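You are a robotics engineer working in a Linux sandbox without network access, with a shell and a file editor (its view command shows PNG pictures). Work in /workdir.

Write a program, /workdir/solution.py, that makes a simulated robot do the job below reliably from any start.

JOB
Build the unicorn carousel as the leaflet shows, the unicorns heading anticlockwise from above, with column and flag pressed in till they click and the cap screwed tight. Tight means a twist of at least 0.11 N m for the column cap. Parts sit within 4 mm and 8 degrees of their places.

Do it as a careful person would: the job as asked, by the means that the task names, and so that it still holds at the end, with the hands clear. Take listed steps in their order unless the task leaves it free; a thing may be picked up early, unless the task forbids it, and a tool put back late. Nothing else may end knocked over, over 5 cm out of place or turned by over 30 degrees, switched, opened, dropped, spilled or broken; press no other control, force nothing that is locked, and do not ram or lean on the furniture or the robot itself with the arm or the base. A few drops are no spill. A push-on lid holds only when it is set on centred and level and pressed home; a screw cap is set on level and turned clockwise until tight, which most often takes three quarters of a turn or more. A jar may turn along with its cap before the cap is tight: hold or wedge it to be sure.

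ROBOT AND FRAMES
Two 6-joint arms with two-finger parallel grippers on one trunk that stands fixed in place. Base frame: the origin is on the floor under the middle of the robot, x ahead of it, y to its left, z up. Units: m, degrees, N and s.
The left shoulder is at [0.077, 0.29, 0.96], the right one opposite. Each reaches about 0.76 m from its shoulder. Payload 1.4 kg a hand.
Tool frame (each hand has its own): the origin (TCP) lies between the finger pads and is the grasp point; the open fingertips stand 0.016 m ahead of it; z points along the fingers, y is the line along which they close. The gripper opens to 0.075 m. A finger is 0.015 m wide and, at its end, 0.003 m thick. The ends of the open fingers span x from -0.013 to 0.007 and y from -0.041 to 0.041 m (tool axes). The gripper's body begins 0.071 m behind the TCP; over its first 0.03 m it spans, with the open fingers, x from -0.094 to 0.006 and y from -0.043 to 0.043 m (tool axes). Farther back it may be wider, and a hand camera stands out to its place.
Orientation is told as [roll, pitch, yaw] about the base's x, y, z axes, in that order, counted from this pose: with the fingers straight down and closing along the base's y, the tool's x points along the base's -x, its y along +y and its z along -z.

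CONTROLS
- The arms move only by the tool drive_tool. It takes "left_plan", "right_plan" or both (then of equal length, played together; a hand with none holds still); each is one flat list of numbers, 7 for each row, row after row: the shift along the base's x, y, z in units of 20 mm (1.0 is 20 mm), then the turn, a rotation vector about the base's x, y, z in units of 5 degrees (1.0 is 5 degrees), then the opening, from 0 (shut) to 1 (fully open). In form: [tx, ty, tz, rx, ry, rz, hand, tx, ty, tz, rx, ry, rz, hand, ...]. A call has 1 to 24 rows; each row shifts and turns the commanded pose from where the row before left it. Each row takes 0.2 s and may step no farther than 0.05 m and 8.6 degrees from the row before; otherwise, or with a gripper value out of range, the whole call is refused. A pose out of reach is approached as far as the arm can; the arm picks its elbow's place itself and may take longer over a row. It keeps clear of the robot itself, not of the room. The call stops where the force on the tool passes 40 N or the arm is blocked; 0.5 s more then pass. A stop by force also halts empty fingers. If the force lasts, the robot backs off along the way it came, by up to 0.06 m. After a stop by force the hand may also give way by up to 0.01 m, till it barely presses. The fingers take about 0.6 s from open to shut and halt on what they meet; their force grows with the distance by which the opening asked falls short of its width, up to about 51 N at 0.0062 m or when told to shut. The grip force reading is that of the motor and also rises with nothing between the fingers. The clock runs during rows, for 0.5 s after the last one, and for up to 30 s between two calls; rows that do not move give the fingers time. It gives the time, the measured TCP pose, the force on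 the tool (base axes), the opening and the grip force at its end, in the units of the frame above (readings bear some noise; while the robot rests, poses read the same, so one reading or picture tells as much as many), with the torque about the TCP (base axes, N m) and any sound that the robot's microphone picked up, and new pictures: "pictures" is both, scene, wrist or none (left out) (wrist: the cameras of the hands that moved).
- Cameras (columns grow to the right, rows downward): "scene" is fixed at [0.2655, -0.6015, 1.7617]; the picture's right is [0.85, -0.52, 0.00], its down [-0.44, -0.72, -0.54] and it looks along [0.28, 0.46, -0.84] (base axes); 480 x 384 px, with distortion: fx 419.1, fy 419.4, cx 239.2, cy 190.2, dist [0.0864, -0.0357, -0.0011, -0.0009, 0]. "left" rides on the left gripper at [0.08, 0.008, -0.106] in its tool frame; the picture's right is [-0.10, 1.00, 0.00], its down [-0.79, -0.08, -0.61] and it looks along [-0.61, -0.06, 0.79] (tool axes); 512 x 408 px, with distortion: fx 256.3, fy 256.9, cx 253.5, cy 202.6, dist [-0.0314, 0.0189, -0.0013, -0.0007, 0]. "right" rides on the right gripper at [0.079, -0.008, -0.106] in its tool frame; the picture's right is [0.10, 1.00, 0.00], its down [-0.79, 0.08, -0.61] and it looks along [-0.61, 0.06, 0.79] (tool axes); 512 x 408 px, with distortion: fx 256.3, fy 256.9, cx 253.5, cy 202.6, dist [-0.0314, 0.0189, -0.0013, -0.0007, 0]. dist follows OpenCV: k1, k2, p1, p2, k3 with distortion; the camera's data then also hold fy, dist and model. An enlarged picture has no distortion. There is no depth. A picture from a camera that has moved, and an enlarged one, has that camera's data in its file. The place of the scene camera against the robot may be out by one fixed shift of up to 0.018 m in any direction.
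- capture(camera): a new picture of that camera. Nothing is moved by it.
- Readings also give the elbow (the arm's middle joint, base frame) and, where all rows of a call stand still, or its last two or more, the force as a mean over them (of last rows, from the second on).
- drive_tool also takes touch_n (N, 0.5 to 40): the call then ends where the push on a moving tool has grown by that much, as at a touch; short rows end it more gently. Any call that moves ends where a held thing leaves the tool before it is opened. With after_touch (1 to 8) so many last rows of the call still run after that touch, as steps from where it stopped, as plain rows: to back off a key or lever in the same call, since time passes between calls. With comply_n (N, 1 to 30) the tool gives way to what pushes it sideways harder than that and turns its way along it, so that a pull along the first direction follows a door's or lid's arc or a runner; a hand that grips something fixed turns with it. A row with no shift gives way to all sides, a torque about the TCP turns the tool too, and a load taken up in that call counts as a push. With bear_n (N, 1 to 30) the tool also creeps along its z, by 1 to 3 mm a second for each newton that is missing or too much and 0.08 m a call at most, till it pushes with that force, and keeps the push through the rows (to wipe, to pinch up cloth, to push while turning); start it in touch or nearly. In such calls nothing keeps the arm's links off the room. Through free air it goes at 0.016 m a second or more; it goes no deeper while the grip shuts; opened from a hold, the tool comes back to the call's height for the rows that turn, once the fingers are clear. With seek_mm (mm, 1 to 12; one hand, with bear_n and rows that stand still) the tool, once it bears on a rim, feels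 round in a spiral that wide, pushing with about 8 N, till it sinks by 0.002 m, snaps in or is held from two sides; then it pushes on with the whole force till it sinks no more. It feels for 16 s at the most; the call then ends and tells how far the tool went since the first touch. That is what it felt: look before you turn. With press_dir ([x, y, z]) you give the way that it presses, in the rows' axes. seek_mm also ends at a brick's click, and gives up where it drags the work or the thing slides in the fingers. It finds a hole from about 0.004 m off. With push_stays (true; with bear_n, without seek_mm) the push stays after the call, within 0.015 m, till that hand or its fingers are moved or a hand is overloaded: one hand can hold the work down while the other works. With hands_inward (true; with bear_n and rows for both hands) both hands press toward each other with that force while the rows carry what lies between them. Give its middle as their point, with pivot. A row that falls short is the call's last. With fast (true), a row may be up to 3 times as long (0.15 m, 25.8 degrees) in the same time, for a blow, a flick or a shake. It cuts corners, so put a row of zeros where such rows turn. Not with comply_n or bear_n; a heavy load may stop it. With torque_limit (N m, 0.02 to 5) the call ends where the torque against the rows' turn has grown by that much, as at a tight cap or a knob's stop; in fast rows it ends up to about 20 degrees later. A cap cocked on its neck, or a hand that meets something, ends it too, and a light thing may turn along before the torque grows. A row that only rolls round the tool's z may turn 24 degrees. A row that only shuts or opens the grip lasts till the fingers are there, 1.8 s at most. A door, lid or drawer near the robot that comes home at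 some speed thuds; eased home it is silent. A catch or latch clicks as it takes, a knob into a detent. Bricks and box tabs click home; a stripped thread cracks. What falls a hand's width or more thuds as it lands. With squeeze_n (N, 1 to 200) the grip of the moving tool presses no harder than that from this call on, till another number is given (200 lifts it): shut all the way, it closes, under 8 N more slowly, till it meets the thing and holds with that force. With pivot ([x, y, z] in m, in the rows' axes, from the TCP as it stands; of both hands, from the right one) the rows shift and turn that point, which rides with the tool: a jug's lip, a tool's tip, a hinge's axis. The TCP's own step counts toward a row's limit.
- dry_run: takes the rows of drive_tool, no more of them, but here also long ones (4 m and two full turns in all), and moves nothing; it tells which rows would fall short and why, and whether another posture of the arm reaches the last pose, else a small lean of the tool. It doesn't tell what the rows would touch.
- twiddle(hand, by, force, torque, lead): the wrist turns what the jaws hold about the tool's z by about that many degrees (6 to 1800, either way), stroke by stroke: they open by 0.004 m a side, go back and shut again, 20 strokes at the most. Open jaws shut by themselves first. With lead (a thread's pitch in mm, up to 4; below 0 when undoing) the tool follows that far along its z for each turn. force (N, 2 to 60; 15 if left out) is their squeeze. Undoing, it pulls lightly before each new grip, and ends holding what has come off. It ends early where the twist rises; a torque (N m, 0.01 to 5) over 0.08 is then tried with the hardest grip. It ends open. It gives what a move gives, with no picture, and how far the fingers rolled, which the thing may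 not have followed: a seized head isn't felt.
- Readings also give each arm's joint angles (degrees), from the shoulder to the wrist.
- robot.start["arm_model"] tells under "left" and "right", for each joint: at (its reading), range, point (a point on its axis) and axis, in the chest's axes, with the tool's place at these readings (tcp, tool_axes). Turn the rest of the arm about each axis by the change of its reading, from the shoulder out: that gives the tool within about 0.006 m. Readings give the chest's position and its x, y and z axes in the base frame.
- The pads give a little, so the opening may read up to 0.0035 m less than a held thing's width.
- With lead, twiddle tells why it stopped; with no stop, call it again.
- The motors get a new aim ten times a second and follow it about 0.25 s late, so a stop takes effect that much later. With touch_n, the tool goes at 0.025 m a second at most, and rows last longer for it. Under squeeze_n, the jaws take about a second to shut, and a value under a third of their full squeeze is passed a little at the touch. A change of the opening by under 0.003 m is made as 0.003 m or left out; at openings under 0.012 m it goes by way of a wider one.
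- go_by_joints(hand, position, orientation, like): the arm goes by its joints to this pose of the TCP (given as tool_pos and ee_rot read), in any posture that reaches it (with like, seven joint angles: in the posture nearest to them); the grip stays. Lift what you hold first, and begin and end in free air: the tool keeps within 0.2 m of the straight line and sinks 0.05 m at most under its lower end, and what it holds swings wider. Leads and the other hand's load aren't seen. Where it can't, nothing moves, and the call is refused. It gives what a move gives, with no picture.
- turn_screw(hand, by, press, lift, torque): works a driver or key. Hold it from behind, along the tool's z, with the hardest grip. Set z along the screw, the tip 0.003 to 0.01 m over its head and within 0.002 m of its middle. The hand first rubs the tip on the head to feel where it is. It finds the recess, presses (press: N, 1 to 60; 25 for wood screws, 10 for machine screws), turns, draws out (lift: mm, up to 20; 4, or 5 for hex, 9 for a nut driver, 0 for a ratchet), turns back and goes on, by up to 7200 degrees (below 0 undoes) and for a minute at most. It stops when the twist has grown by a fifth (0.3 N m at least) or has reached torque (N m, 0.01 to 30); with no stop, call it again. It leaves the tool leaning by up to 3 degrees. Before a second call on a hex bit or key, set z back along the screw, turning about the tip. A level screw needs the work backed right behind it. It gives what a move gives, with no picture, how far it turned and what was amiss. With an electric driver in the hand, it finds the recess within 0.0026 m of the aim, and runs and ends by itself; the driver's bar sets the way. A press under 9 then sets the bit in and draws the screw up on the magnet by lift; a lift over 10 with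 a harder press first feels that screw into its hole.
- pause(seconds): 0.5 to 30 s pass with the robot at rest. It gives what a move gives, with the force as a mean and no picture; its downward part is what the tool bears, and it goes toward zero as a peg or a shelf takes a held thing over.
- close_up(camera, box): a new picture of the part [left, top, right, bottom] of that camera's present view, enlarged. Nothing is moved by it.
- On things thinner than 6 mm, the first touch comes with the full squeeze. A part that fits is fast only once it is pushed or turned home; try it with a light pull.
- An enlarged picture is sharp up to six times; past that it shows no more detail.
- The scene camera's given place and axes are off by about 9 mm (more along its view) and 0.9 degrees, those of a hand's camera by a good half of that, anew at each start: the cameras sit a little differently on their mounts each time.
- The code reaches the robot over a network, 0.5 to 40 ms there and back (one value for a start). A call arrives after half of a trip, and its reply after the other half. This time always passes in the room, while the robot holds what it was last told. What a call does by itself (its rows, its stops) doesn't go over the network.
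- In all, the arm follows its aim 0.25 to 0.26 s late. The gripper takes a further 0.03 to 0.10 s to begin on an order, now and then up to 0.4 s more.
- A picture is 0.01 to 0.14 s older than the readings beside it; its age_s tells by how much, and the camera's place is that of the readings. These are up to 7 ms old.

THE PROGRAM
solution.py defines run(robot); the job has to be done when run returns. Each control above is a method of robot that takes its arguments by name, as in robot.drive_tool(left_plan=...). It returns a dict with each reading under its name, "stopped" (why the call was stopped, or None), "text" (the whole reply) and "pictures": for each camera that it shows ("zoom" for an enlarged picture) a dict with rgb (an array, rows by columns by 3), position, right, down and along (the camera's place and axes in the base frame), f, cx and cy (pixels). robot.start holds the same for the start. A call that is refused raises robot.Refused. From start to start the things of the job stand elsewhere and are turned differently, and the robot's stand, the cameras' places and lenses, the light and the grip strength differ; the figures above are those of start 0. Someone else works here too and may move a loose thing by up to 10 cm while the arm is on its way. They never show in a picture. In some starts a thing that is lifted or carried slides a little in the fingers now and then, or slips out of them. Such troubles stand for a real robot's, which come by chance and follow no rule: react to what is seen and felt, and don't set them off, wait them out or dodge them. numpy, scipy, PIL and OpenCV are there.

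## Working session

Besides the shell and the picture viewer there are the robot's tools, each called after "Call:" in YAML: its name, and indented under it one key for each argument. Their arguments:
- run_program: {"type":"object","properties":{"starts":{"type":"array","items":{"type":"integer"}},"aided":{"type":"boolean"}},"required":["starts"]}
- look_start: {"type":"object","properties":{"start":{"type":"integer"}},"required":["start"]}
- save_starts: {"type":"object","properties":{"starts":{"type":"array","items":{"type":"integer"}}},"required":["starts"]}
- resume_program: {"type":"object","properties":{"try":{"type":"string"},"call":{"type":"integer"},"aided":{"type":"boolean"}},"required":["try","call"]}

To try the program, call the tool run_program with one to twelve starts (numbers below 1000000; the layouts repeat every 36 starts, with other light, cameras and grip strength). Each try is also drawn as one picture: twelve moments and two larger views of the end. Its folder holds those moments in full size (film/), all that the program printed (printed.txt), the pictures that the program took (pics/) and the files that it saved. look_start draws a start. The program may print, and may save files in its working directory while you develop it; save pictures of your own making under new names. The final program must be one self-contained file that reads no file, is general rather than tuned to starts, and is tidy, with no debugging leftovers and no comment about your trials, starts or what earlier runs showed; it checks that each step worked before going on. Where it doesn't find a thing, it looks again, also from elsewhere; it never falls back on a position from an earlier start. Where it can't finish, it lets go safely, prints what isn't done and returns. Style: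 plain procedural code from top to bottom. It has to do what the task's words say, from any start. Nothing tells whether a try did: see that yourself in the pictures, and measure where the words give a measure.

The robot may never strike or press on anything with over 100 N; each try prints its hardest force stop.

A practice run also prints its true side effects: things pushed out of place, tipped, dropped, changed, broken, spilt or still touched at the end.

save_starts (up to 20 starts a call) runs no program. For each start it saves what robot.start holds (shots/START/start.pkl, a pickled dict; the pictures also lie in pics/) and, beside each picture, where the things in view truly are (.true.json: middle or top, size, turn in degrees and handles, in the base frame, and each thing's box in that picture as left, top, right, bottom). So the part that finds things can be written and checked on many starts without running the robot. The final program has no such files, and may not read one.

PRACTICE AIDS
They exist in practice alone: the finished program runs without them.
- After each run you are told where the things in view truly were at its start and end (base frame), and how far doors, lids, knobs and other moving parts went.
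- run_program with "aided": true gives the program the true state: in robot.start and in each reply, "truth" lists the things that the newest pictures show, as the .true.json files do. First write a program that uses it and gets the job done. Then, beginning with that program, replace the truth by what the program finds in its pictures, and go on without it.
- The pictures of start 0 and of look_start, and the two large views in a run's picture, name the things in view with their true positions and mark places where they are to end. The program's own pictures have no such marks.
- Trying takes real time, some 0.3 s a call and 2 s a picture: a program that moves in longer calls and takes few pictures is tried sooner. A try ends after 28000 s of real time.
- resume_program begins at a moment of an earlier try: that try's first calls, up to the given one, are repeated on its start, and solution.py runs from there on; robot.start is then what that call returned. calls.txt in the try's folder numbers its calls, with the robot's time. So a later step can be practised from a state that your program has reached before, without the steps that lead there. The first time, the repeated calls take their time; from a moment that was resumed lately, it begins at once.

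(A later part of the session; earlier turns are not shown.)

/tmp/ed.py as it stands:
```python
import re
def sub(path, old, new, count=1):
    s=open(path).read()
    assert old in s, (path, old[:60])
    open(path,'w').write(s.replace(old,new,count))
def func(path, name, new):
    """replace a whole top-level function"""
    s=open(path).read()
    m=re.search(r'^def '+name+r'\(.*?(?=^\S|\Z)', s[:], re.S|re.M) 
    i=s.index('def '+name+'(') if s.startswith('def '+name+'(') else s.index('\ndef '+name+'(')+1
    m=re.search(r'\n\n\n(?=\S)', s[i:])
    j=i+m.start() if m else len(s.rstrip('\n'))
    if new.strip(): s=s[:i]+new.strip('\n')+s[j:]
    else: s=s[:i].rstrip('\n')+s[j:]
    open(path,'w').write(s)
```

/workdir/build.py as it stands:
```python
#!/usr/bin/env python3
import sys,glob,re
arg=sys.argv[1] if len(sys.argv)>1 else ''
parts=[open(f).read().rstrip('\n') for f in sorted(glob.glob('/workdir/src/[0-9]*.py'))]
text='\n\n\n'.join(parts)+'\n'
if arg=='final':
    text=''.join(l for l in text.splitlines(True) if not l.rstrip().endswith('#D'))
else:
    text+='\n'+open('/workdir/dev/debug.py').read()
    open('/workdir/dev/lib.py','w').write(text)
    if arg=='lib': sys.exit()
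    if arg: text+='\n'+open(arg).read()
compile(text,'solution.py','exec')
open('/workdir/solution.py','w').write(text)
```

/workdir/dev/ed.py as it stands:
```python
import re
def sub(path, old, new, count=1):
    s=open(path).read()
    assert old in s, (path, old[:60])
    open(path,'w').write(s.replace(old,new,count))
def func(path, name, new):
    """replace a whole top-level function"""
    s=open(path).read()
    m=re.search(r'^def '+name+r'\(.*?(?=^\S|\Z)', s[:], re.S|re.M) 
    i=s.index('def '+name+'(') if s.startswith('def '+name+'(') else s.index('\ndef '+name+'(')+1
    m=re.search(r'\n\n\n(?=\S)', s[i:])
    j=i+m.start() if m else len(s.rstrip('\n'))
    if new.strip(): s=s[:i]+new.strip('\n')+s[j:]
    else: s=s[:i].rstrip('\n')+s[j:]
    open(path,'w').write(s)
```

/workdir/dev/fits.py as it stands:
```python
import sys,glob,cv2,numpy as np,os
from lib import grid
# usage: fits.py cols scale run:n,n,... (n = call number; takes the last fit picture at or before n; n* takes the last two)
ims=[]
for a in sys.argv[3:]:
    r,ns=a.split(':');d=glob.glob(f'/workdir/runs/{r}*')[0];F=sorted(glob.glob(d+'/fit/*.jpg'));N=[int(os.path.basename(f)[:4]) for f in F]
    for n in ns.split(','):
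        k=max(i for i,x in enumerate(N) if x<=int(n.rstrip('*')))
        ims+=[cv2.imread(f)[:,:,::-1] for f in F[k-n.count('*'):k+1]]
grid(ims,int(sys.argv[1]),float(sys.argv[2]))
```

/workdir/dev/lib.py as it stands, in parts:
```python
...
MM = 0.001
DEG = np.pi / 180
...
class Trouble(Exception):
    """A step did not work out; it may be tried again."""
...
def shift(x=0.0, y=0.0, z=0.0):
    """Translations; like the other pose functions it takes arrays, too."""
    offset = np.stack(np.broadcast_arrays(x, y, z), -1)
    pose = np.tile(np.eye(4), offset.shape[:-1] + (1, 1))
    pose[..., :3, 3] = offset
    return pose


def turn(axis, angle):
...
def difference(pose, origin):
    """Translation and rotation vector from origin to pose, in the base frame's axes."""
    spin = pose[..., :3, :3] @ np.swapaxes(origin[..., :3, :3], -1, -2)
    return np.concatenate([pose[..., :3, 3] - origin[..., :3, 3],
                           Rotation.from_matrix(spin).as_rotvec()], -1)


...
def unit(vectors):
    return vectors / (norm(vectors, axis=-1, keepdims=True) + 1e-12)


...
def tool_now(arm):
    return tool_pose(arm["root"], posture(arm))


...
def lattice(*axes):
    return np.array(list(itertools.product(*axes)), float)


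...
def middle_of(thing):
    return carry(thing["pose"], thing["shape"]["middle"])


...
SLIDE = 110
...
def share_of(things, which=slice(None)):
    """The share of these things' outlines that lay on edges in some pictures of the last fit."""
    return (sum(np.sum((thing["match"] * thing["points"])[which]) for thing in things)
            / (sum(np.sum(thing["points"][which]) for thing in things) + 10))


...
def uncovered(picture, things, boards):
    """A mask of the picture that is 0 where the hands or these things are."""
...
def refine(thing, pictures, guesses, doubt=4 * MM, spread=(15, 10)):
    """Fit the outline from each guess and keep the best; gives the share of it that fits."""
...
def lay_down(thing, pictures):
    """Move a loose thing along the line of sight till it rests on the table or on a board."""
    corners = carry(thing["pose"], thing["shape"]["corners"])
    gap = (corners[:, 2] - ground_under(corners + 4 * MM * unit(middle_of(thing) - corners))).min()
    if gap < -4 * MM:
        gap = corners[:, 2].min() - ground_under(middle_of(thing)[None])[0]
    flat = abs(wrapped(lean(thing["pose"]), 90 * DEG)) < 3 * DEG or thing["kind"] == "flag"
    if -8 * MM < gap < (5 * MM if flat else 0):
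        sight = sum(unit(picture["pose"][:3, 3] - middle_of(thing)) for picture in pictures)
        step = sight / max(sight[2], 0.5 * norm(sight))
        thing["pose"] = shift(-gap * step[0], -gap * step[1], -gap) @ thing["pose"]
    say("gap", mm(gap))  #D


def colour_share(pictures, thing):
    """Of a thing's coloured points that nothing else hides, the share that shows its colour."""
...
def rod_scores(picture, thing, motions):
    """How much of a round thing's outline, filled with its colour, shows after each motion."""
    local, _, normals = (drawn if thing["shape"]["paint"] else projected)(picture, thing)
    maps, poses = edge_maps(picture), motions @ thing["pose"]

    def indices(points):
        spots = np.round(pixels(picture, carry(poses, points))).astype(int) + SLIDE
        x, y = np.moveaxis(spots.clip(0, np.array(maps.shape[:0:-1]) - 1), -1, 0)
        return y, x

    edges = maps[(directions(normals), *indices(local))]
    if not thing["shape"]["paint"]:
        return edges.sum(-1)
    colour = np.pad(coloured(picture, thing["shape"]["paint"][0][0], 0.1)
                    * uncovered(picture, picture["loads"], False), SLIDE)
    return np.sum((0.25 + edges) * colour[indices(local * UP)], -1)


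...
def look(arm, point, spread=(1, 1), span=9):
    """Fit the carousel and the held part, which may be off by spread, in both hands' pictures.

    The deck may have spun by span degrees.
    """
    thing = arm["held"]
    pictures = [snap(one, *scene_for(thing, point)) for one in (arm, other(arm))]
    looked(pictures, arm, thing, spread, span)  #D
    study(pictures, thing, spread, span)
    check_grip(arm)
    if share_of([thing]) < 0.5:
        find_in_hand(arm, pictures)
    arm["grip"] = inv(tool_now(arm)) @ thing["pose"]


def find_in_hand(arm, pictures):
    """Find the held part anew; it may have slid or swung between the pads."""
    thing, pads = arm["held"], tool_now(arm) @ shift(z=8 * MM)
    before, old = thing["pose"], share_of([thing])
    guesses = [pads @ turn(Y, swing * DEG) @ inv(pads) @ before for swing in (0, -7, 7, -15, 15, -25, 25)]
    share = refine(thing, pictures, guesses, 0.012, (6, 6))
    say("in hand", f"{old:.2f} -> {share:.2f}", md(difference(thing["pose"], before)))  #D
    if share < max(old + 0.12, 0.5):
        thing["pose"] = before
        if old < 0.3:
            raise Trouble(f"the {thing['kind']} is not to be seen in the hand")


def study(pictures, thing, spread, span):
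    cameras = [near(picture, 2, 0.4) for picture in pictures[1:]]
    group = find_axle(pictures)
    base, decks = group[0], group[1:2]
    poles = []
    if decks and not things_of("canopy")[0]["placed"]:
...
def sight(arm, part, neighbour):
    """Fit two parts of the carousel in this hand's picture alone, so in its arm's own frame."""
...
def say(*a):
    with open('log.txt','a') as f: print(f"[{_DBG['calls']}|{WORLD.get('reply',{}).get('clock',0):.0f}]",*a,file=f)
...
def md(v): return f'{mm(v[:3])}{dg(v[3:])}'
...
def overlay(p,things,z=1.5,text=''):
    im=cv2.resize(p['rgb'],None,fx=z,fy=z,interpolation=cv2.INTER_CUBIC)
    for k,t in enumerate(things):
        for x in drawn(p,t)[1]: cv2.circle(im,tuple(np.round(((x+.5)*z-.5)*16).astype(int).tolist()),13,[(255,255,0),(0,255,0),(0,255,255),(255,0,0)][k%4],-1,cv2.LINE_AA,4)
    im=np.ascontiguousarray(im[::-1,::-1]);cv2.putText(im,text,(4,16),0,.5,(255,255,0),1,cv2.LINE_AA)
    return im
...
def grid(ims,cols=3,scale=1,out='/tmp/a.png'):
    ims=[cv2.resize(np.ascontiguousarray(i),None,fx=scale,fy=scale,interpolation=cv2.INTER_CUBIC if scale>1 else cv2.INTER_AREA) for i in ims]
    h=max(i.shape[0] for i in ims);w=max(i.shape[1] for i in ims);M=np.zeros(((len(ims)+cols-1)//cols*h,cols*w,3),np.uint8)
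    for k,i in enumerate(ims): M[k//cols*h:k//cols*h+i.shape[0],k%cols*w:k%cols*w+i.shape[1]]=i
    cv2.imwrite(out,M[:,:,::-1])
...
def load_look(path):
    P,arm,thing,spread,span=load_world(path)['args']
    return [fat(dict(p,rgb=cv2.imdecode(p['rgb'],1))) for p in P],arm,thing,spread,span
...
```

```bash
cd /workdir; cat > dev/c1.py <<'E'
from lib import *
import glob,sys,re
run=sys.argv[1]
log=open(f'/workdir/runs/{run}/log.txt').read()
ns=sorted({int(m[1]) for m in re.finditer(r'\[(\d+)\|\d+\] look pole \[ *([\d.]+) +([\d.]+)',log) if min(float(m[2]),float(m[3]))<.6})
for n in ns:
    try: P,arm,thing,spread,span=load_look(f'/workdir/runs/{run}/looks/{n:04d}.pkl')
    except FileNotFoundError: continue
    try: study(P,thing,spread,span)
    except Trouble: continue
    print(run,n,thing['match'],thing['points'],[round(float(colour_share([p],thing)),2) for p in P],flush=True)
E
(./py c1.py 065_start8 > /tmp/c8.txt & ./py c1.py 065_start7 > /tmp/c7.txt; wait); cat /tmp/c8.txt /tmp/c7.txt | cut -c5-
```

```text
start8 498 [1.   0.54] [37 56] [0.8, 0.1]
start8 502 [1.   0.55] [38 51] [0.83, 0.02]
start8 536 [1.   0.54] [41 35] [0.86, 0.2]
start8 540 [1.   0.42] [41 38] [0.86, 0.2]
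start8 591 [0.95 0.27] [41 33] [0.86, 0.25]
start8 596 [1.  0.3] [41 33] [0.86, 0.25]
start8 602 [1.   0.89] [41 36] [0.83, 0.8]
start8 613 [0.95 0.53] [39 38] [0.83, 0.48]
start8 626 [1.   0.44] [39 36] [0.83, 0.2]
start8 654 [0.95 0.29] [39 41] [0.83, 0.14]
start8 660 [0.97 0.46] [39 39] [0.83, 0.12]
start8 666 [0.91 0.9 ] [32 40] [0.83, 0.5]
start8 669 [0.94 0.97] [34 32] [0.83, 0.6]
start8 685 [0.97 0.44] [39 64] [0.86, 0.12]
start8 688 [0.97 0.46] [39 68] [0.88, 0.11]
start8 691 [1.   0.45] [30 65] [0.82, 0.18]
start8 694 [1.   0.46] [30 61] [0.84, 0.1]
start8 697 [1.   0.48] [31 63] [0.71, 0.1]
start7 543 [0.85 0.53] [52 72] [0.77, 0.09]
start7 549 [0.76 0.54] [42 68] [0.65, 0.13]
start7 552 [0.89 0.57] [44 69] [0.77, 0.18]
start7 555 [0.79 0.55] [47 73] [0.54, 0.18]
start7 570 [0.85 0.44] [53 79] [0.66, 0.04]
start7 577 [0.85 0.44] [53 80] [0.49, 0.09]
start7 584 [0.87 0.51] [52 78] [0.46, 0.09]
start7 591 [0.83 0.43] [54 77] [0.46, 0.0]
start7 595 [0.75 0.51] [57 79] [0.62, 0.09]
start7 602 [0.87 0.46] [52 78] [0.46, 0.1]
start7 605 [0.8  0.38] [44 73] [0.46, 0.1]
```

```bash
cd /workdir; ./py fits.py 3 1.0 '065_start7:543*,591' '065_start8:498,591,685'
```

```text
(no output)
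```

View /tmp/a.png

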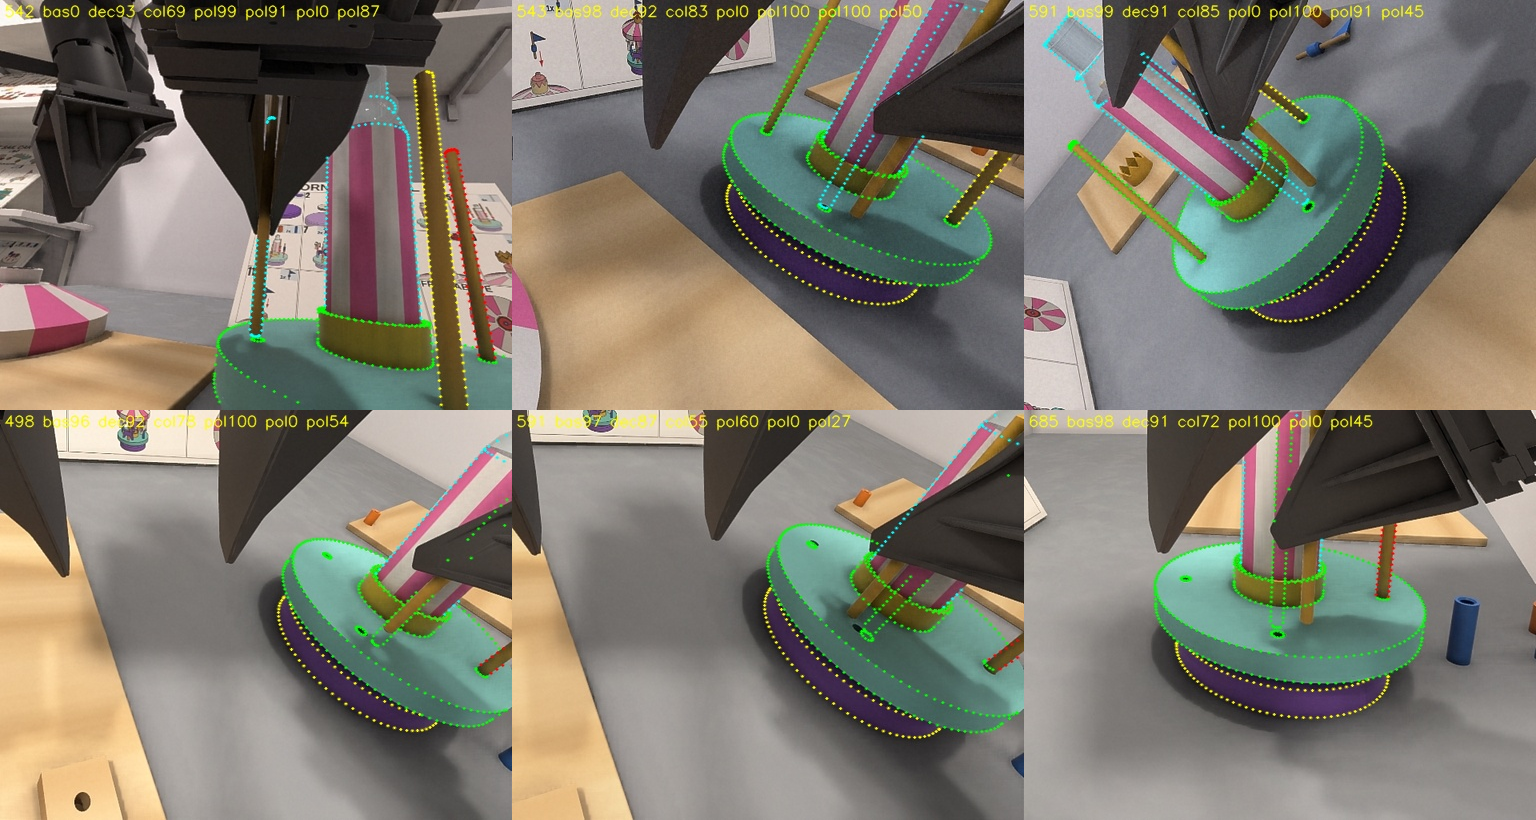

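```bash
cd /workdir; ./lg 065_start7 "poles|settled" 190 505 556; ./lg 065_start8 "poles|settled" 190 672 690
```

```text
[505|1046]   axle 0.88 0.89 [255 402] base [-0.   0.1  0.5][-0.  0.  0.] cam [ 0.3  1.  -0.1][ 0.02  0.14 -0.05] deck [0.05 0.08]
[505|1046] look pole [0.87 1.  ] [38 39] [ 0.   0.  -0.4][-0.02 -0.    0.  ]
[505|1046] engage [-0.24  0.13 -3.13] aimed [0.4 0.1] landed [-0.3  0. ]
[506|1049] lower 0.8 -0.5 [-0.2 -1.  -0.5][ 0.28  0.41 -0.02] [-3.4  -2.    3.1  -0.03  0.15  0.03]
[508|1049]   axle 0.92 0.89 [290 404] base [-0.2  0.2  0.3][ 0.1   0.09 -0.  ] cam [-0.1  1.1 -0.1][0.01 0.25 0.02] deck [ 0.59 -0.13]
[508|1049] look pole [0.87 0.96] [30 49] [-0.   0.1  0.4][ 0.05  0.   -0.  ]
[508|1049] seat 0.8 [-0.13 -0.36  0.23]
[512|1054]   axle 0.93 0.86 [325 400] base [ 0.3 -0.1  1. ][ 0.11 -0.06  0.  ] cam [-0.1  0.3 -0.5][-0.06 -0.03 -0.06] deck [-0.12 -0.11]
[512|1054] look pole [0.97 0.96] [100  94] [0.8 0.2 0.9][-0.69 -2.98  0.06]
[512|1054] ON share 0.92 colours 0.96 of 0.47 [0.8 0.2 0.9][-0.69 -2.98  0.06]
[512|1054] saved w06
[512|1054] choose pole 2.7 34.0
[512|1054] PUT pole real 540
[520|1078] stroke left 35.26 26.5 [0.7 0.2 0.8][-0.   -0.3  -0.13]
[522|1081] plan pole right 0.7
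[526|1092] gap 3.3
[526|1092] take pole right share 0.85 colours 0.92 [7.6 2.5 0.3][ 1.52  0.69 -0.02]
[531|1103]   width 5.1 18.2 [-1.5  0.2 -0.6][ 0.36 -1.11 -0.23]
[535|1117] watch seen 1.00 1.00 across 1.00 [-46.9 248.  143.9]
[535|1117] right [49.75 56.   70.35 -4.5  37.59 20.83]
[537|1117]   axle 0.78 0.89 [267 393] base [ 0.2  0.3 -0.2][-0.21  0.04 -0.  ] cam [-1.3  0.7 -1.6][ 0.09  0.26 -0.24] deck [-0.17 -0.3 ]
[537|1117] look pole [0.8  0.62] [50 66] [ 3.8 -0.2 -2.2][-0.44  0.1  -0.  ]
[537|1117] aim 0 [ -0.1   1.4 -12.6][ 0.89 -0.2   0.  ]
[543|1127]   axle 0.79 0.90 [259 376] base [ 0.5 -0.5 -0.5][-0.15  0.08  0.  ] cam [-1.1  0.5 -1.6][ 0.08  0.31 -0.2 ] deck [-0.32 -0.28]
[543|1127] look pole [0.87 0.5 ] [52 72] [ 0.3  0.1 -0. ][-0.15  0.37  0.  ]
[543|1127] aim 1 [ 0.3 -0.7  0.7][ 0.05 -0.32  0.  ]
[546|1130]   axle 0.80 0.89 [259 384] base [ 0.1 -0.  -0.3][-0.15  0.06  0.  ] cam [-1.1  0.4 -1.4][ 0.08  0.26 -0.2 ] deck [-0.26 -0.24]
[546|1130] look pole [0.75 0.6 ] [52 72] [ 0.  -0.   0.2][-0.05 -0.03  0.  ]
[546|1130] aim 2 [ 0.2 -0.2  0.8][ 0.43 -0.22  0.  ]
[547|1132] plunge -3.4 [ 0.01  0.44  0.04 -0.   -0.    0.  ] [-2.9  -3.3   2.1  -0.04  0.07  0.04]
[549|1132]   axle 0.77 0.90 [265 378] base [-0.2 -0.1 -0.4][-0.13  0.02  0.  ] cam [-1.2  0.2 -1.6][ 0.09  0.2  -0.25] deck [-0.04 -0.38]
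[549|1132] look pole [0.76 0.52] [42 69] [0.9 0.1 0.2][-0.   -0.38  0.  ]
[549|1132] engage [ 0.42  0.06 -2.86] aimed [0.2 0.3] landed [ 0.3 -0.3]
[550|1135] lower 0.8 5.8 [1.8 1.7 5.8][ 0.66 -0.87  0.01] [ 0.3   1.5   3.8  -0.12  0.1   0.05]
[552|1135]   axle 0.75 0.87 [253 354] base [-0.8 -0.3  0.2][-0.29 -0.09 -0.  ] cam [-1.   0.1 -3.1][-0.12  0.45 -0.31] deck [ 2.46 -8.12]
[552|1135] look pole [0.88 0.57] [42 70] [-1.3 -0.2  0.9][0.1  0.07 0.  ]
[552|1135] seat 0.8 [-0.4   0.7  10.09]
[553|1138] lower 1.2 10.0 [2.4 3.9 9.8][ 0.8  -1.28 -0.31] [-6.3  -6.9   4.    0.02  0.03  0.05]
[555|1138]   axle 0.48 0.87 [274 357] base [ 2.2  1.5 -0.4][-0.35  0.06 -0.  ] cam [ 0.5 -0.6 -1.7][0.31 0.78 0.05] deck [ 1.47 -7.23]
[555|1138] look pole [0.74 0.53] [47 73] [-2.8 -0.3  2.2][-0.35  1.52 -0.13]
[555|1138] seat 1.2 [-3.    0.8  12.73]
[555|1138] MISHAP the pole does not go home
[672|1195]   axle 0.44 0.87 [278 377] base [-0.5  5.3 -1.3][-0.35 -0.05 -0.01] cam [ 1.9 -1.3 -3.2][ 0.05 -0.19  0.42] deck [ 0.54 -0.62]
[672|1195]   axle 0.37 0.76 [269 363] base [-5.3  4.   0.8][ 0.01 -0.27 -0.01] cam [-1.6 -1.5 -3.5][-0.06 -0.93 -0.37] deck [ 0.85 -1.03]
[672|1195]   spin found 7 [128. 125. 102.  30.]
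[672|1195] look pole [0.84 0.73] [37 55] [ 5.3  0.4 -0.5][ 0.06 -0.    0.  ]
[672|1195] MISHAP the pole does not go on
[679|1212]   axle 0.20 0.83 [380 416] base [-4.2 -0.8 -4.6][ 0.02 -0.27 -0.  ] cam [ 2.5 -6.6 -5. ][-0.08 -1.03  0.2 ] deck [ 1.18 -0.58]
[679|1212]   axle 0.23 0.21 [388 406] base [ 1.5 -0.8  0.3][ 0.01  0.12 -0.  ] cam [-0.8  0.7  1.6][ 0.08 -0.09 -0.12] deck [-1.11  0.13]
[679|1212]   axle 0.28 0.73 [411 418] base [-13.9  11.7  -2.4][-0.14 -0.13 -0.01] cam [ 0.4  3.9 -1. ][0.15 0.36 0.37] deck [-0.43  0.56]
[679|1212]   axle 0.24 0.25 [387 408] base [ 1.1 -2.4  1.5][ 0.11  0.14 -0.  ] cam [-0.7 -0.   0.3][ 0.06 -0.07 -0.15] deck [-0.96  1.09]
[679|1212]   axle 0.26 0.77 [411 420] base [-14.3  11.1  -2.9][-0.05 -0.07 -0.  ] cam [-0.5  3.  -2.3][0.17 0.02 0.07] deck [0.26 0.27]
[679|1212]   axle 0.26 0.80 [413 421] base [-14.9  11.2  -2. ][-0.02 -0.03 -0.  ] cam [-0.5  3.  -1.5][0.17 0.1  0.06] deck [0.22 0.41]
[679|1212]   axle 0.26 0.77 [412 421] base [-15.2  11.4  -2. ][-0.01 -0.02 -0.  ] cam [-0.8  3.3 -1.9][0.16 0.04 0.  ] deck [0.21 0.3 ]
[679|1212]   spin found -4 [119. 118. 110.  -0.]
[683|1230] watch seen 1.00 1.00 across 1.00 [-27.  259.8 163. ]
[683|1230] right [47.61 48.59 84.79 -4.2  39.57 29.32]
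[685|1230]   axle 0.83 0.89 [259 392] base [ 2.  -5.1  0.5][ 0.01  0.06 -0.  ] cam [0.9 0.1 1.1][0.11 0.25 0.07] deck [-0.06  0.02]
[685|1230] look pole [0.97 0.45] [39 64] [ 0.8  0.3 -2.9][ 0.11  0.03 -0.  ]
[685|1230] aim 0 [ 0.5 -3.4 -4.9][-0.91 -0.49  0.01]
[688|1232]   axle 0.83 0.88 [258 385] base [ 0.7 -0.3  0.6][-0.16 -0.03  0.  ] cam [0.7 0.1 1.2][0.1  0.14 0.08] deck [ 0.28 -0.1 ]
[688|1232] look pole [0.97 0.46] [39 68] [ 0.2  0.  -0. ][0.02 0.83 0.  ]
[688|1232] aim 1 [ 0.1 -0.2  0.2][-0.06 -0.33  0.01]
[689|1235] plunge -3.2 [ 0.03  0.52  0.07 -0.02  0.02 -0.08] [ 0.3  -0.6   2.1  -0.02  0.07 -0.01]
```

```bash
cd /workdir; grep -h -B1 "take pole" runs/06[345]*/log.txt | grep -v '^--' | paste - - | sed -E 's/\[[0-9]+\|[0-9]+\] gap/gap/; s/share //; s/colours //' | cut -c1-120 | head -60; ./py fits.py 3 1.0 '065_start7:526,537*'
```

```text
gap 1.3	[453|824] take pole right 0.91 0.92 [ 4.1 -2.   1.3][3.   0.55 0.01]
gap 2.0	[495|877] take pole right 0.92 0.92 [ 5.8 -0.7  1.1][ 2.23  1.58 -0.  ]
gap 1.8	[667|1111] take pole right 0.92 0.92 [ 4.8 -2.6  0.9][2.94 0.71 0.01]
gap 2.7	[825|1352] take pole right 0.90 0.92 [7.2 1.7 0.6][ 0.61  2.02 -0.03]
gap 0.0	[363|784] take pole right 0.89 0.92 [ 2.3 -0.2  1. ][3.42 1.1  0.02]
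gap 0.5	[400|837] take pole right 0.90 0.92 [ 2.4 -0.2  1.3][ 3.33 -0.35  0.02]
gap 0.7	[447|908] take pole right 0.90 0.92 [ 2.  -1.5  1.4][ 3.22 -1.28  0.02]
gap 3.2	[492|995] take pole right 0.91 0.92 [6.7 4.  0.5][ 0.21 -0.33  0.  ]
gap 1.1	[248|535] take pole right 0.89 0.92 [ 2.1 -1.7  3.2][3.65 0.64 0.01]
gap 1.1	[285|602] take pole right 0.90 0.92 [ 2.4 -0.6  2.9][ 3.3  -0.76  0.02]
gap -10.7	[332|683] take pole left 0.89 0.92 [ 0.5 -2.1 -2.7][3.32 0.47 0.04]
gap 1.2	[350|718] take pole right 0.90 0.92 [ 1.2 -1.9  2.8][ 3.17 -1.08  0.02]
gap -2.5	[387|790] take pole right 0.77 0.92 [ 0.4 -0.2  1.2][ 0.23  0.4  -0.  ]
gap 0.6	[250|533] take pole right 0.89 0.92 [ 1.3 -1.4  1.8][3.13 0.11 0.01]
gap 0.2	[295|609] take pole right 0.92 0.92 [ 1.6 -0.9  1.6][ 2.89 -0.07  0.01]
gap 1.1	[339|698] take pole right 0.92 0.92 [ 0.1 -2.2  1.2][2.05 1.11 0.09]
gap -1.7	[373|760] take pole right 0.72 0.85 [0.4 1.4 1.5][ 1.07 -0.52  0.  ]
gap 0.2	[336|725] take pole right 0.91 0.92 [ 0.4 -1.8  1.9][ 2.68 -0.53  0.01]
gap -0.4	[366|775] take pole right 0.90 0.92 [ 0.5 -0.3  1.8][ 3.53 -0.66  0.01]
gap 0.2	[398|829] take pole right 0.87 0.92 [0.5 2.6 1.6][0.77 1.28 0.  ]
gap 0.8	[471|923] take pole right 0.86 0.92 [2.1 3.1 1.6][ 0.31  1.99 -0.  ]
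gap -1.3	[334|757] take pole left 0.92 0.92 [-0.9  0.5  2. ][ 2.96 -0.57  0.  ]
gap -0.5	[362|804] take pole left 0.91 0.92 [ 0.1 -0.6  2. ][ 2.62 -1.4   0.  ]
gap -0.7	[409|874] take pole left 0.92 0.92 [-0.2 -0.1  2.1][ 2.53 -1.33  0.  ]
gap -0.8	[442|935] take pole right 0.91 0.92 [-1.3 -0.1  2.2][ 2.24 -1.62  0.  ]
gap -0.3	[404|898] take pole right 0.84 0.92 [ 0.3 -2.6  1. ][ 2.72  2.03 -0.  ]
gap 1.2	[452|956] take pole right 0.92 0.92 [ 1.5 -4.1  0.7][ 0.95  0.59 -0.  ]
gap 2.7	[488|1015] take pole right 0.88 0.92 [6.5 0.6 0.6][ 2.02  0.85 -0.01]
gap 3.3	[526|1092] take pole right 0.85 0.92 [7.6 2.5 0.3][ 1.52  0.69 -0.02]
gap -0.6	[402|836] take pole right 0.88 0.92 [-0.9 -0.6  1.8][ 2.18 -0.73  0.02]
gap -0.1	[461|909] take pole right 0.87 0.92 [-0.2 -1.2  1.5][ 1.79 -1.23  0.02]
gap 1.7	[491|955] take pole right 0.90 0.92 [4.6 2.4 1.2][2.19 1.35 0.  ]
gap -2.0	[1004|2043] take pole left 0.91 0.39 [ 0.7 -2.3  0.1][-0.04  0.02  0.93]
gap 2.0	[1044|2115] take pole right 0.91 0.92 [3.1 4.3 0.9][ 0.82  1.   -0.  ]
```

View /tmp/a.png

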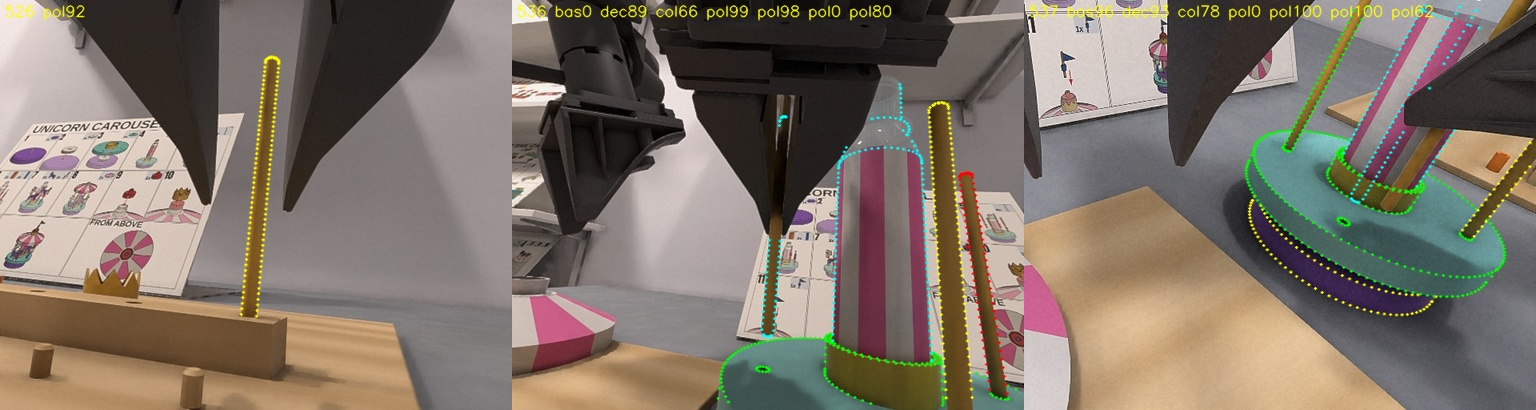

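```bash
cd /workdir; cat > /tmp/e.py <<'E'
import sys; sys.path.insert(0,'/workdir/dev')
from ed import *
S='/workdir/src/'
sub(S+'70_search.py','''        sight = sum(unit(picture["pose"][:3, 3] - middle_of(thing)) for picture in pictures)
        step = sight / max(sight[2], 0.5 * norm(sight))
''','''        sight = unit(sum(unit(picture["pose"][:3, 3] - middle_of(thing)) for picture in pictures))
        step = sight * sight[2] / (sight[2] ** 2 + 0.2)       # a level view tells no distance
''')
sub(S+'80_handling.py','''* uncovered(picture, picture["loads"], False), SLIDE)''','''* uncovered(picture, picture["loads"] * thing["placed"], False), SLIDE)''')
sub(S+'80_handling.py','''    if share_of([thing]) < 0.5:
        find_in_hand(arm, pictures)
''','''    if share_of([thing]) < 0.5 or any(
            count > 15 and share < 0.7 and colour_share([picture], thing) < 0.35
            for picture, share, count in zip(pictures, thing["match"], thing["points"])):
        find_in_hand(arm, pictures)
''')
func(S+'80_handling.py','find_in_hand','''def find_in_hand(arm, pictures):
    """Find the held part anew; it may have slid or swung between the pads."""
    thing, pads = arm["held"], tool_now(arm) @ shift(z=8 * MM)
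    before, old = thing["pose"], share_of([thing])
    x, z, swing = lattice(*[np.arange(-18, 19, 1.5)] * 2, np.arange(-24, 25, 3)).T
    motions = pads @ shift(x * MM, 0, z * MM) @ turn(Y, swing * DEG) @ inv(pads)
    scores = sum(rod_scores(picture, thing, motions) for picture in pictures)
    likely = motions[np.argmax(scores - 0.2 * norm([x, z, swing], axis=0))] @ before
    share = refine(thing, pictures, [likely], 2 * MM, (3, 3))
    if share < 0.7:
        guesses = list(motions[(x == 0) & (z == 0)][2::2] @ before) + [thing["pose"]]
        share = refine(thing, pictures, guesses, 0.012, (6, 6))
    say("in hand", f"{old:.2f} -> {share:.2f}", md(difference(thing["pose"], before)))  #D
    if share < max(old + 0.1, 0.5):
        thing["pose"] = before
        if old < 0.3:
            raise Trouble(f"the {thing['kind']} is not to be seen in the hand")
''')
E
python3 /tmp/e.py; grep -n "def lattice" -A4 src/*.py; grep -n "def new_thing" -A8 src/*.py; ./build.py lib; cat > dev/c2.py <<'E'
from lib import *
import lib,glob,sys,re,time
lib.say=lambda *a: a[0]=='in hand' and print('   ',*a,end=' ')
run=sys.argv[1]
for n in map(int,sys.argv[2:]):
    P,arm,thing,spread,span=load_look(f'/workdir/runs/{run}/looks/{n:04d}.pkl')
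    study(P,thing,spread,span)
    print(n,thing['match'],end=' ');t=time.time()
    find_in_hand(arm,P)
    print([round(float(colour_share([p],thing)),2) for p in P],f'{time.time()-t:.1f}s',flush=True)
E
(./py c2.py 065_start8 498 502 536 591 613 626 654 685 697 > /tmp/c8.txt 2>&1 & ./py c2.py 065_start7 537 543 549 552 555 570 584 591 605 > /tmp/c7.txt 2>&1; wait); cat /tmp/c8.txt /tmp/c7.txt
```

```text
src/40_shapes.py:54:def lattice(*axes):
src/40_shapes.py-55-    return np.array(list(itertools.product(*axes)), float)
src/40_shapes.py-56-
src/40_shapes.py-57-
src/40_shapes.py-58-def balls(start, end, radius):
src/40_shapes.py:93:def new_thing(kind, pose):
src/40_shapes.py-94-    thing = {"kind": kind, "shape": SHAPES[kind], "pose": pose, "lean": np.eye(4),
src/40_shapes.py-95-             "squash": np.eye(4),
src/40_shapes.py-96-             "placed": False, "sure": False}
src/40_shapes.py-97-    WORLD["things"].append(thing)
src/40_shapes.py-98-    return thing
src/40_shapes.py-99-
src/40_shapes.py-100-
src/40_shapes.py-101-def middle_of(thing):
498 [1.   0.54]     in hand 0.65 -> 0.73 [-5.5 -1.2  2.1][ 0.34 -2.29 -0.01] [0.8, 0.1] 0.2s
502 [1.   0.55]     in hand 0.67 -> 0.86 [-5.7 -1.   1.9][ 0.14 -1.25  0.02] [0.65, 0.5] 0.2s
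536 [1.   0.54]     in hand 0.70 -> 0.85 [ 5.5  0.2 -0.1][ 0.05 -0.28  0.  ] [0.83, 0.57] 0.2s
591 [0.95 0.27]     in hand 0.57 -> 0.75 [ 9.9  0.7 -1.7][-0.06 -0.38  0.03] [0.8, 0.38] 0.5s
613 [0.95 0.53]     in hand 0.66 -> 0.74 [5.3 0.2 0.2][-0.1   0.92  0.  ] [0.83, 0.48] 0.2s
626 [1.   0.44]     in hand 0.65 -> 0.81 [ 5.4  0.  -0.4][ 0.01  0.22 -0.  ] [0.8, 0.38] 0.2s
654 [0.95 0.29]     in hand 0.54 -> 0.74 [ 5.2 -0.2 -0.1][ 0.01 -0.22  0.  ] [0.8, 0.38] 0.2s
685 [0.97 0.44]     in hand 0.58 -> 0.62 [-13.8  -1.7   4.1][-0.7   6.01  0.17] [0.86, 0.12] 0.6s
697 [1.   0.48]     in hand 0.59 -> 0.70 [-10.9  -1.2   1.7][-0.08  0.64 -0.05] [0.67, 0.6] 0.2s
537 [0.84 0.69]     in hand 0.70 -> 0.86 [-13.9  -2.3   3.5][-0.11 -0.91  0.01] [0.51, 0.67] 0.2s
543 [0.85 0.53]     in hand 0.61 -> 0.83 [-13.4  -2.3   3.4][ 0.27 -1.05 -0.  ] [0.69, 0.83] 0.2s
549 [0.76 0.54]     in hand 0.57 -> 0.83 [-15.1  -2.5  -1.3][ 0.29 -0.75  0.01] [0.55, 0.83] 0.2s
552 [0.89 0.57]     in hand 0.63 -> 0.79 [-14.2  -2.4   1.6][ 0.09 -0.06  0.  ] [0.82, 0.83] 0.2s
555 [0.79 0.55]     in hand 0.59 -> 0.89 [-10.8  -2.   -1.1][ 0.31 -2.44  0.16] [0.62, 0.8] 0.2s
570 [0.85 0.44]     in hand 0.56 -> 0.86 [-14.2  -0.9   3. ][ 0.19 -2.38 -0.02] [0.57, 0.6] 0.3s
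584 [0.87 0.51]     in hand 0.61 -> 0.84 [-10.8  -0.8   2. ][ 0.47 -4.33 -0.04] [0.62, 0.67] 0.3s
591 [0.83 0.43]     in hand 0.55 -> 0.85 [-9.9 -0.9  1.8][ 0.46 -5.28 -0.04] [0.55, 0.6] 0.4s
605 [0.8  0.38]     in hand 0.50 -> 0.78 [-5.5 -0.5  1.3][ 1.04 -7.65  0.07] [0.51, 0.5] 0.3s
```

```bash
cd /workdir; cat > /tmp/e.py <<'E'
import sys; sys.path.insert(0,'/workdir/dev')
from ed import *
S='/workdir/src/'
func(S+'80_handling.py','find_in_hand','''def find_in_hand(arm, pictures):
    """Find the held part anew; it may have slid or swung between the pads."""
    thing, pads = arm["held"], tool_now(arm) @ shift(z=8 * MM)
    before, old = thing["pose"], share_of([thing])
    found = [(old + 0.5 * colour_share(pictures, thing) + 0.12, old, before)]
    x, z, swing = lattice(*[np.arange(-18, 19, 1.5)] * 2, np.arange(-24, 25, 3)).T
    motions = pads @ shift(x * MM, 0, z * MM) @ turn(Y, swing * DEG) @ inv(pads)
    scores = sum(rod_scores(picture, thing, motions) for picture in pictures)
    likely = np.argmax(scores - 0.2 * norm([x, z, swing], axis=0))
    for guesses, doubt in ((motions[[likely]], 2), (motions[(x == 0) & (z == 0)][::2], 12)):
        share = refine(thing, pictures, guesses @ before, doubt * MM, (6, 6))
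        found.append((share + 0.5 * colour_share(pictures, thing) - (share < 0.5), share, thing["pose"]))
    _, share, thing["pose"] = max(found, key=lambda option: option[0])
    say("in hand", f"{old:.2f} -> {share:.2f}", md(difference(thing["pose"], before)))  #D
    if share < 0.3:
        raise Trouble(f"the {thing['kind']} is not to be seen in the hand")
''')
E
python3 /tmp/e.py; ./build.py lib; (./py c2.py 065_start8 498 502 536 591 613 626 654 685 688 697 > /tmp/c8.txt 2>&1 & ./py c2.py 065_start7 537 543 549 605 1503 > /tmp/c7.txt 2>&1; wait); cat /tmp/c8.txt /tmp/c7.txt
```

```text
498 [1.   0.54]     in hand 0.65 -> 0.73 [-5.5 -1.2  2.1][ 0.34 -2.28 -0.01] [0.83, 0.43] 0.6s
502 [1.   0.55]     in hand 0.67 -> 0.85 [-5.7 -1.1  1.9][ 0.13 -1.25  0.02] [0.64, 0.5] 0.6s
536 [1.   0.54]     in hand 0.70 -> 0.84 [ 5.5  0.2 -0.2][ 0.05 -0.28  0.  ] [0.83, 0.57] 0.6s
591 [0.95 0.27]     in hand 0.57 -> 0.57 [0. 0. 0.][0. 0. 0.] [0.86, 0.25] 0.6s
613 [0.95 0.53]     in hand 0.66 -> 0.66 [0. 0. 0.][0. 0. 0.] [0.83, 0.48] 0.7s
626 [1.   0.44]     in hand 0.65 -> 0.81 [ 5.4 -0.  -0.5][-0.06  0.2  -0.02] [0.8, 0.38] 0.6s
654 [0.95 0.29]     in hand 0.54 -> 0.74 [ 5.1 -0.2 -0.2][-0.02 -0.23  0.  ] [0.8, 0.38] 0.7s
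685 [0.97 0.44]     in hand 0.58 -> 0.58 [0. 0. 0.][0. 0. 0.] [0.86, 0.12] 0.6s
688 [0.97 0.46]     in hand 0.59 -> 0.59 [0. 0. 0.][0. 0. 0.] [0.88, 0.11] 0.6s
697 [1.   0.48]     in hand 0.59 -> 0.75 [-10.6  -1.4  -0. ][-0.14  0.69 -0.05] [0.67, 0.5] 0.6s
537 [0.84 0.69]     in hand 0.70 -> 0.86 [-13.8  -2.3   3.4][-0.07 -0.94  0.01] [0.52, 0.67] 0.7s
543 [0.85 0.53]     in hand 0.61 -> 0.83 [-13.4  -2.3   3.3][ 0.29 -1.06 -0.  ] [0.69, 0.83] 0.9s
549 [0.76 0.54]     in hand 0.57 -> 0.81 [-15.1  -2.5   0.8][ 0.3  -0.79  0.01] [0.53, 0.8] 0.8s
605 [0.8  0.38]     in hand 0.50 -> 0.82 [-4.  -0.3 -6.5][ 1.1  -7.73  0.01] [0.48, 0.83] 0.8s
1503 [0.28 0.41]     in hand 0.33 -> 0.66 [ 0.  -0.1 -3.3][-0.28 -0.66 -2.97] [0.27, 0.44] 1.0s
```

```bash
cd /workdir; cat > dev/c3.py <<'E'
from lib import *
import lib,sys
ims=[]
for n in (591,685):
    P,arm,thing,spread,span=load_look(f'/workdir/runs/065_start8/looks/{n:04d}.pkl')
    study(P,thing,spread,span)
    pads=tool_now(arm) @ shift(z=8 * MM);before=thing['pose']
    x, z, swing = lattice(*[np.arange(-18, 19, 1.5)] * 2, np.arange(-24, 25, 3)).T
    motions = pads @ shift(x * MM, 0, z * MM) @ turn(Y, swing * DEG) @ inv(pads)
    S=np.array([rod_scores(p, thing, motions) for p in P]);t=S.sum(0)-0.2*norm([x,z,swing],axis=0)
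    for i in np.argsort(-t)[:4]: print(x[i],z[i],swing[i],S[:,i])
    thing['pose']=motions[t.argmax()]@before;ims+=[overlay(p,[thing],1) for p in P]
    for sp in ((3,3),(6,6)):
        print(refine(thing,P,[motions[t.argmax()]@before],2*MM,sp),thing['match'],md(difference(thing['pose'],before)),colour_share(P,thing))
    ims+=[overlay(P[1],[thing],1)]
grid(ims,3)
E
./py c3.py
```

```text
0.0 0.0 -3.0 [34.08  2.55]
-4.5 7.5 -3.0 [22.5  15.31]
-6.0 10.5 3.0 [20.72 17.36]
-6.0 9.0 0.0 [20.47 17.05]
0.632183908045977 [0.98 0.36] [ 4.4  0.4 -0.8][ 0.73 -6.09  0.02] 0.6666666666666666
0.625 [0.96 0.36] [ 4.9  0.5 -0.9][ 0.87 -6.72  0.02] 0.6666666666666666
0.0 -1.5 0.0 [35.92  2.51]
-1.5 1.5 3.0 [35.98  2.52]
0.0 -1.5 -3.0 [35.12  2.53]
0.0 0.0 -3.0 [34.81  2.01]
0.603448275862069 [0.98 0.45] [-0.3  0.4 -0.5][ 0.22  0.01 -0.  ] 0.4166666666666667
0.6 [0.95 0.48] [-0.2  0.4 -0.6][ 0.08 -0.01  0.  ] 0.4166666666666667
```

View /tmp/a.png

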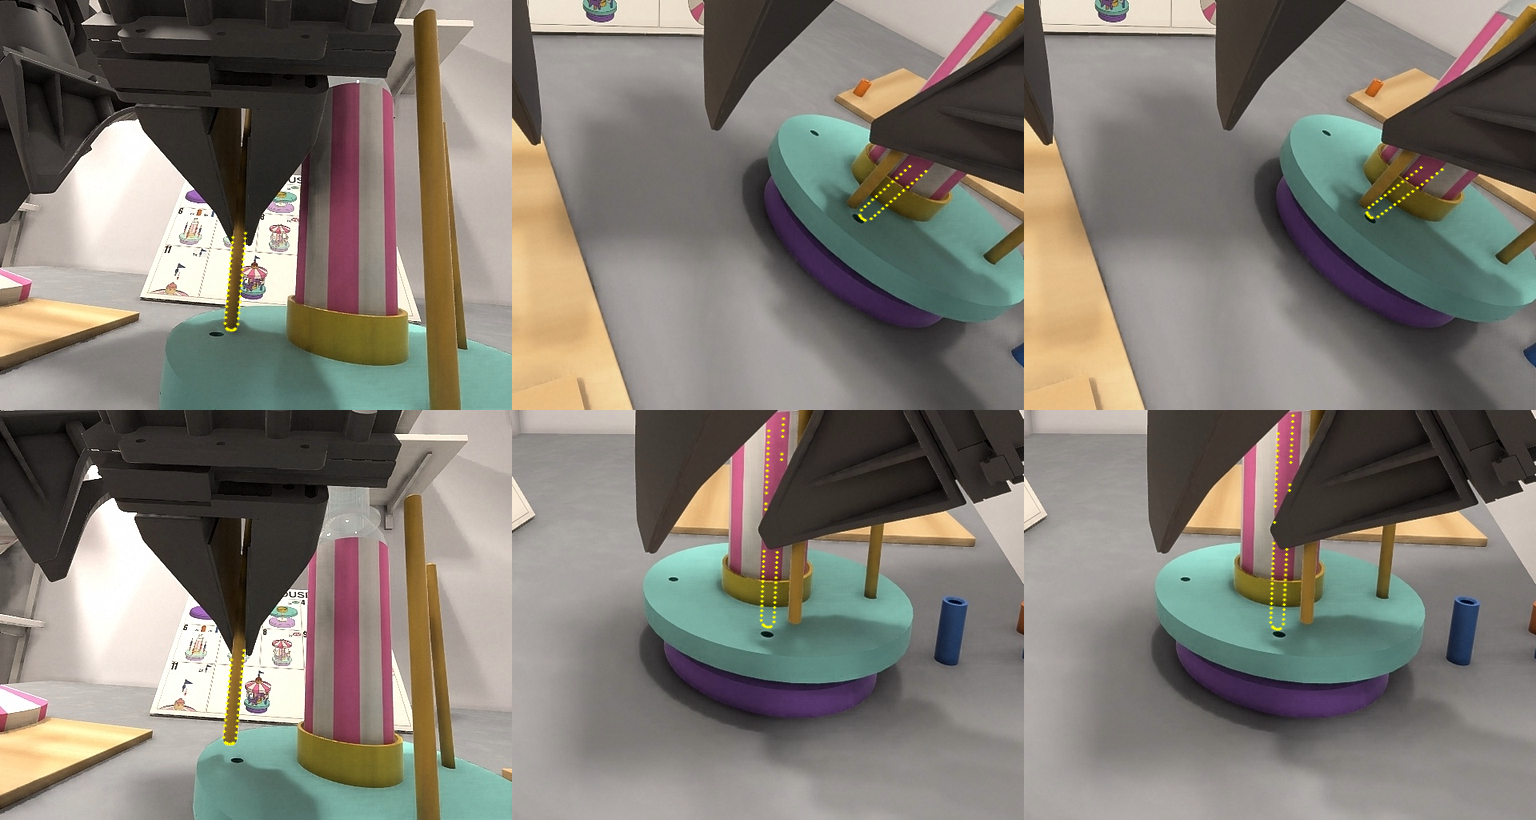

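```bash
cd /workdir; cat > /tmp/e.py <<'E'
import sys; sys.path.insert(0,'/workdir/dev')
from ed import *
S='/workdir/src/'
sub(S+'80_handling.py','''    scores = sum(rod_scores(picture, thing, motions) for picture in pictures)
    likely = np.argmax(scores - 0.2 * norm([x, z, swing], axis=0))
''','''    scores = sum(np.log(2 + rod_scores(picture, thing, motions)) for picture in pictures)
    likely = np.argmax(scores - 0.008 * norm([x, z, swing], axis=0))
''')
E
python3 /tmp/e.py; ./build.py lib; (./py c2.py 065_start8 498 502 536 591 613 626 654 685 688 697 > /tmp/c8.txt 2>&1 & ./py c2.py 065_start7 537 543 549 605 1503 > /tmp/c7.txt 2>&1; wait); cat /tmp/c8.txt /tmp/c7.txt
```

```text
498 [1.   0.54]     in hand 0.65 -> 0.73 [-5.5 -1.2  2.1][ 0.34 -2.28 -0.01] [0.83, 0.43] 0.7s
502 [1.   0.55]     in hand 0.67 -> 0.85 [-5.7 -1.1  1.9][ 0.13 -1.25  0.02] [0.64, 0.5] 0.7s
536 [1.   0.54]     in hand 0.70 -> 0.84 [ 5.5  0.2 -0.2][ 0.05 -0.28  0.  ] [0.83, 0.57] 0.6s
591 [0.95 0.27]     in hand 0.57 -> 0.57 [0. 0. 0.][0. 0. 0.] [0.86, 0.25] 0.6s
613 [0.95 0.53]     in hand 0.66 -> 0.66 [0. 0. 0.][0. 0. 0.] [0.83, 0.48] 0.6s
626 [1.   0.44]     in hand 0.65 -> 0.81 [ 5.4 -0.  -0.5][-0.06  0.2  -0.02] [0.8, 0.38] 0.6s
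654 [0.95 0.29]     in hand 0.54 -> 0.74 [ 5.1 -0.2 -0.2][-0.02 -0.23  0.  ] [0.8, 0.38] 0.6s
685 [0.97 0.44]     in hand 0.58 -> 0.83 [-13.3  -1.6   4.2][-0.03  0.05  0.  ] [0.86, 0.75] 0.6s
688 [0.97 0.46]     in hand 0.59 -> 0.85 [-13.5  -1.8   4.1][ 0.08 -1.11 -0.01] [0.86, 0.75] 0.6s
697 [1.   0.48]     in hand 0.59 -> 0.84 [-9.9 -1.3 -0.8][ 0.32 -1.75  0.11] [0.67, 0.8] 0.6s
537 [0.84 0.69]     in hand 0.70 -> 0.86 [-13.8  -2.3   3.4][-0.07 -0.94  0.01] [0.52, 0.67] 0.7s
543 [0.85 0.53]     in hand 0.61 -> 0.83 [-13.4  -2.3   3.3][ 0.29 -1.06 -0.  ] [0.69, 0.83] 0.8s
549 [0.76 0.54]     in hand 0.57 -> 0.81 [-15.1  -2.5   0.8][ 0.3  -0.79  0.01] [0.53, 0.8] 0.7s
605 [0.8  0.38]     in hand 0.50 -> 0.82 [-4.  -0.3 -6.5][ 1.1  -7.73  0.01] [0.48, 0.83] 0.8s
1503 [0.28 0.41]     in hand 0.33 -> 0.65 [ 0.5  0.5 -2.1][ 1.04 -0.88  4.83] [0.31, 0.39] 1.1s
```

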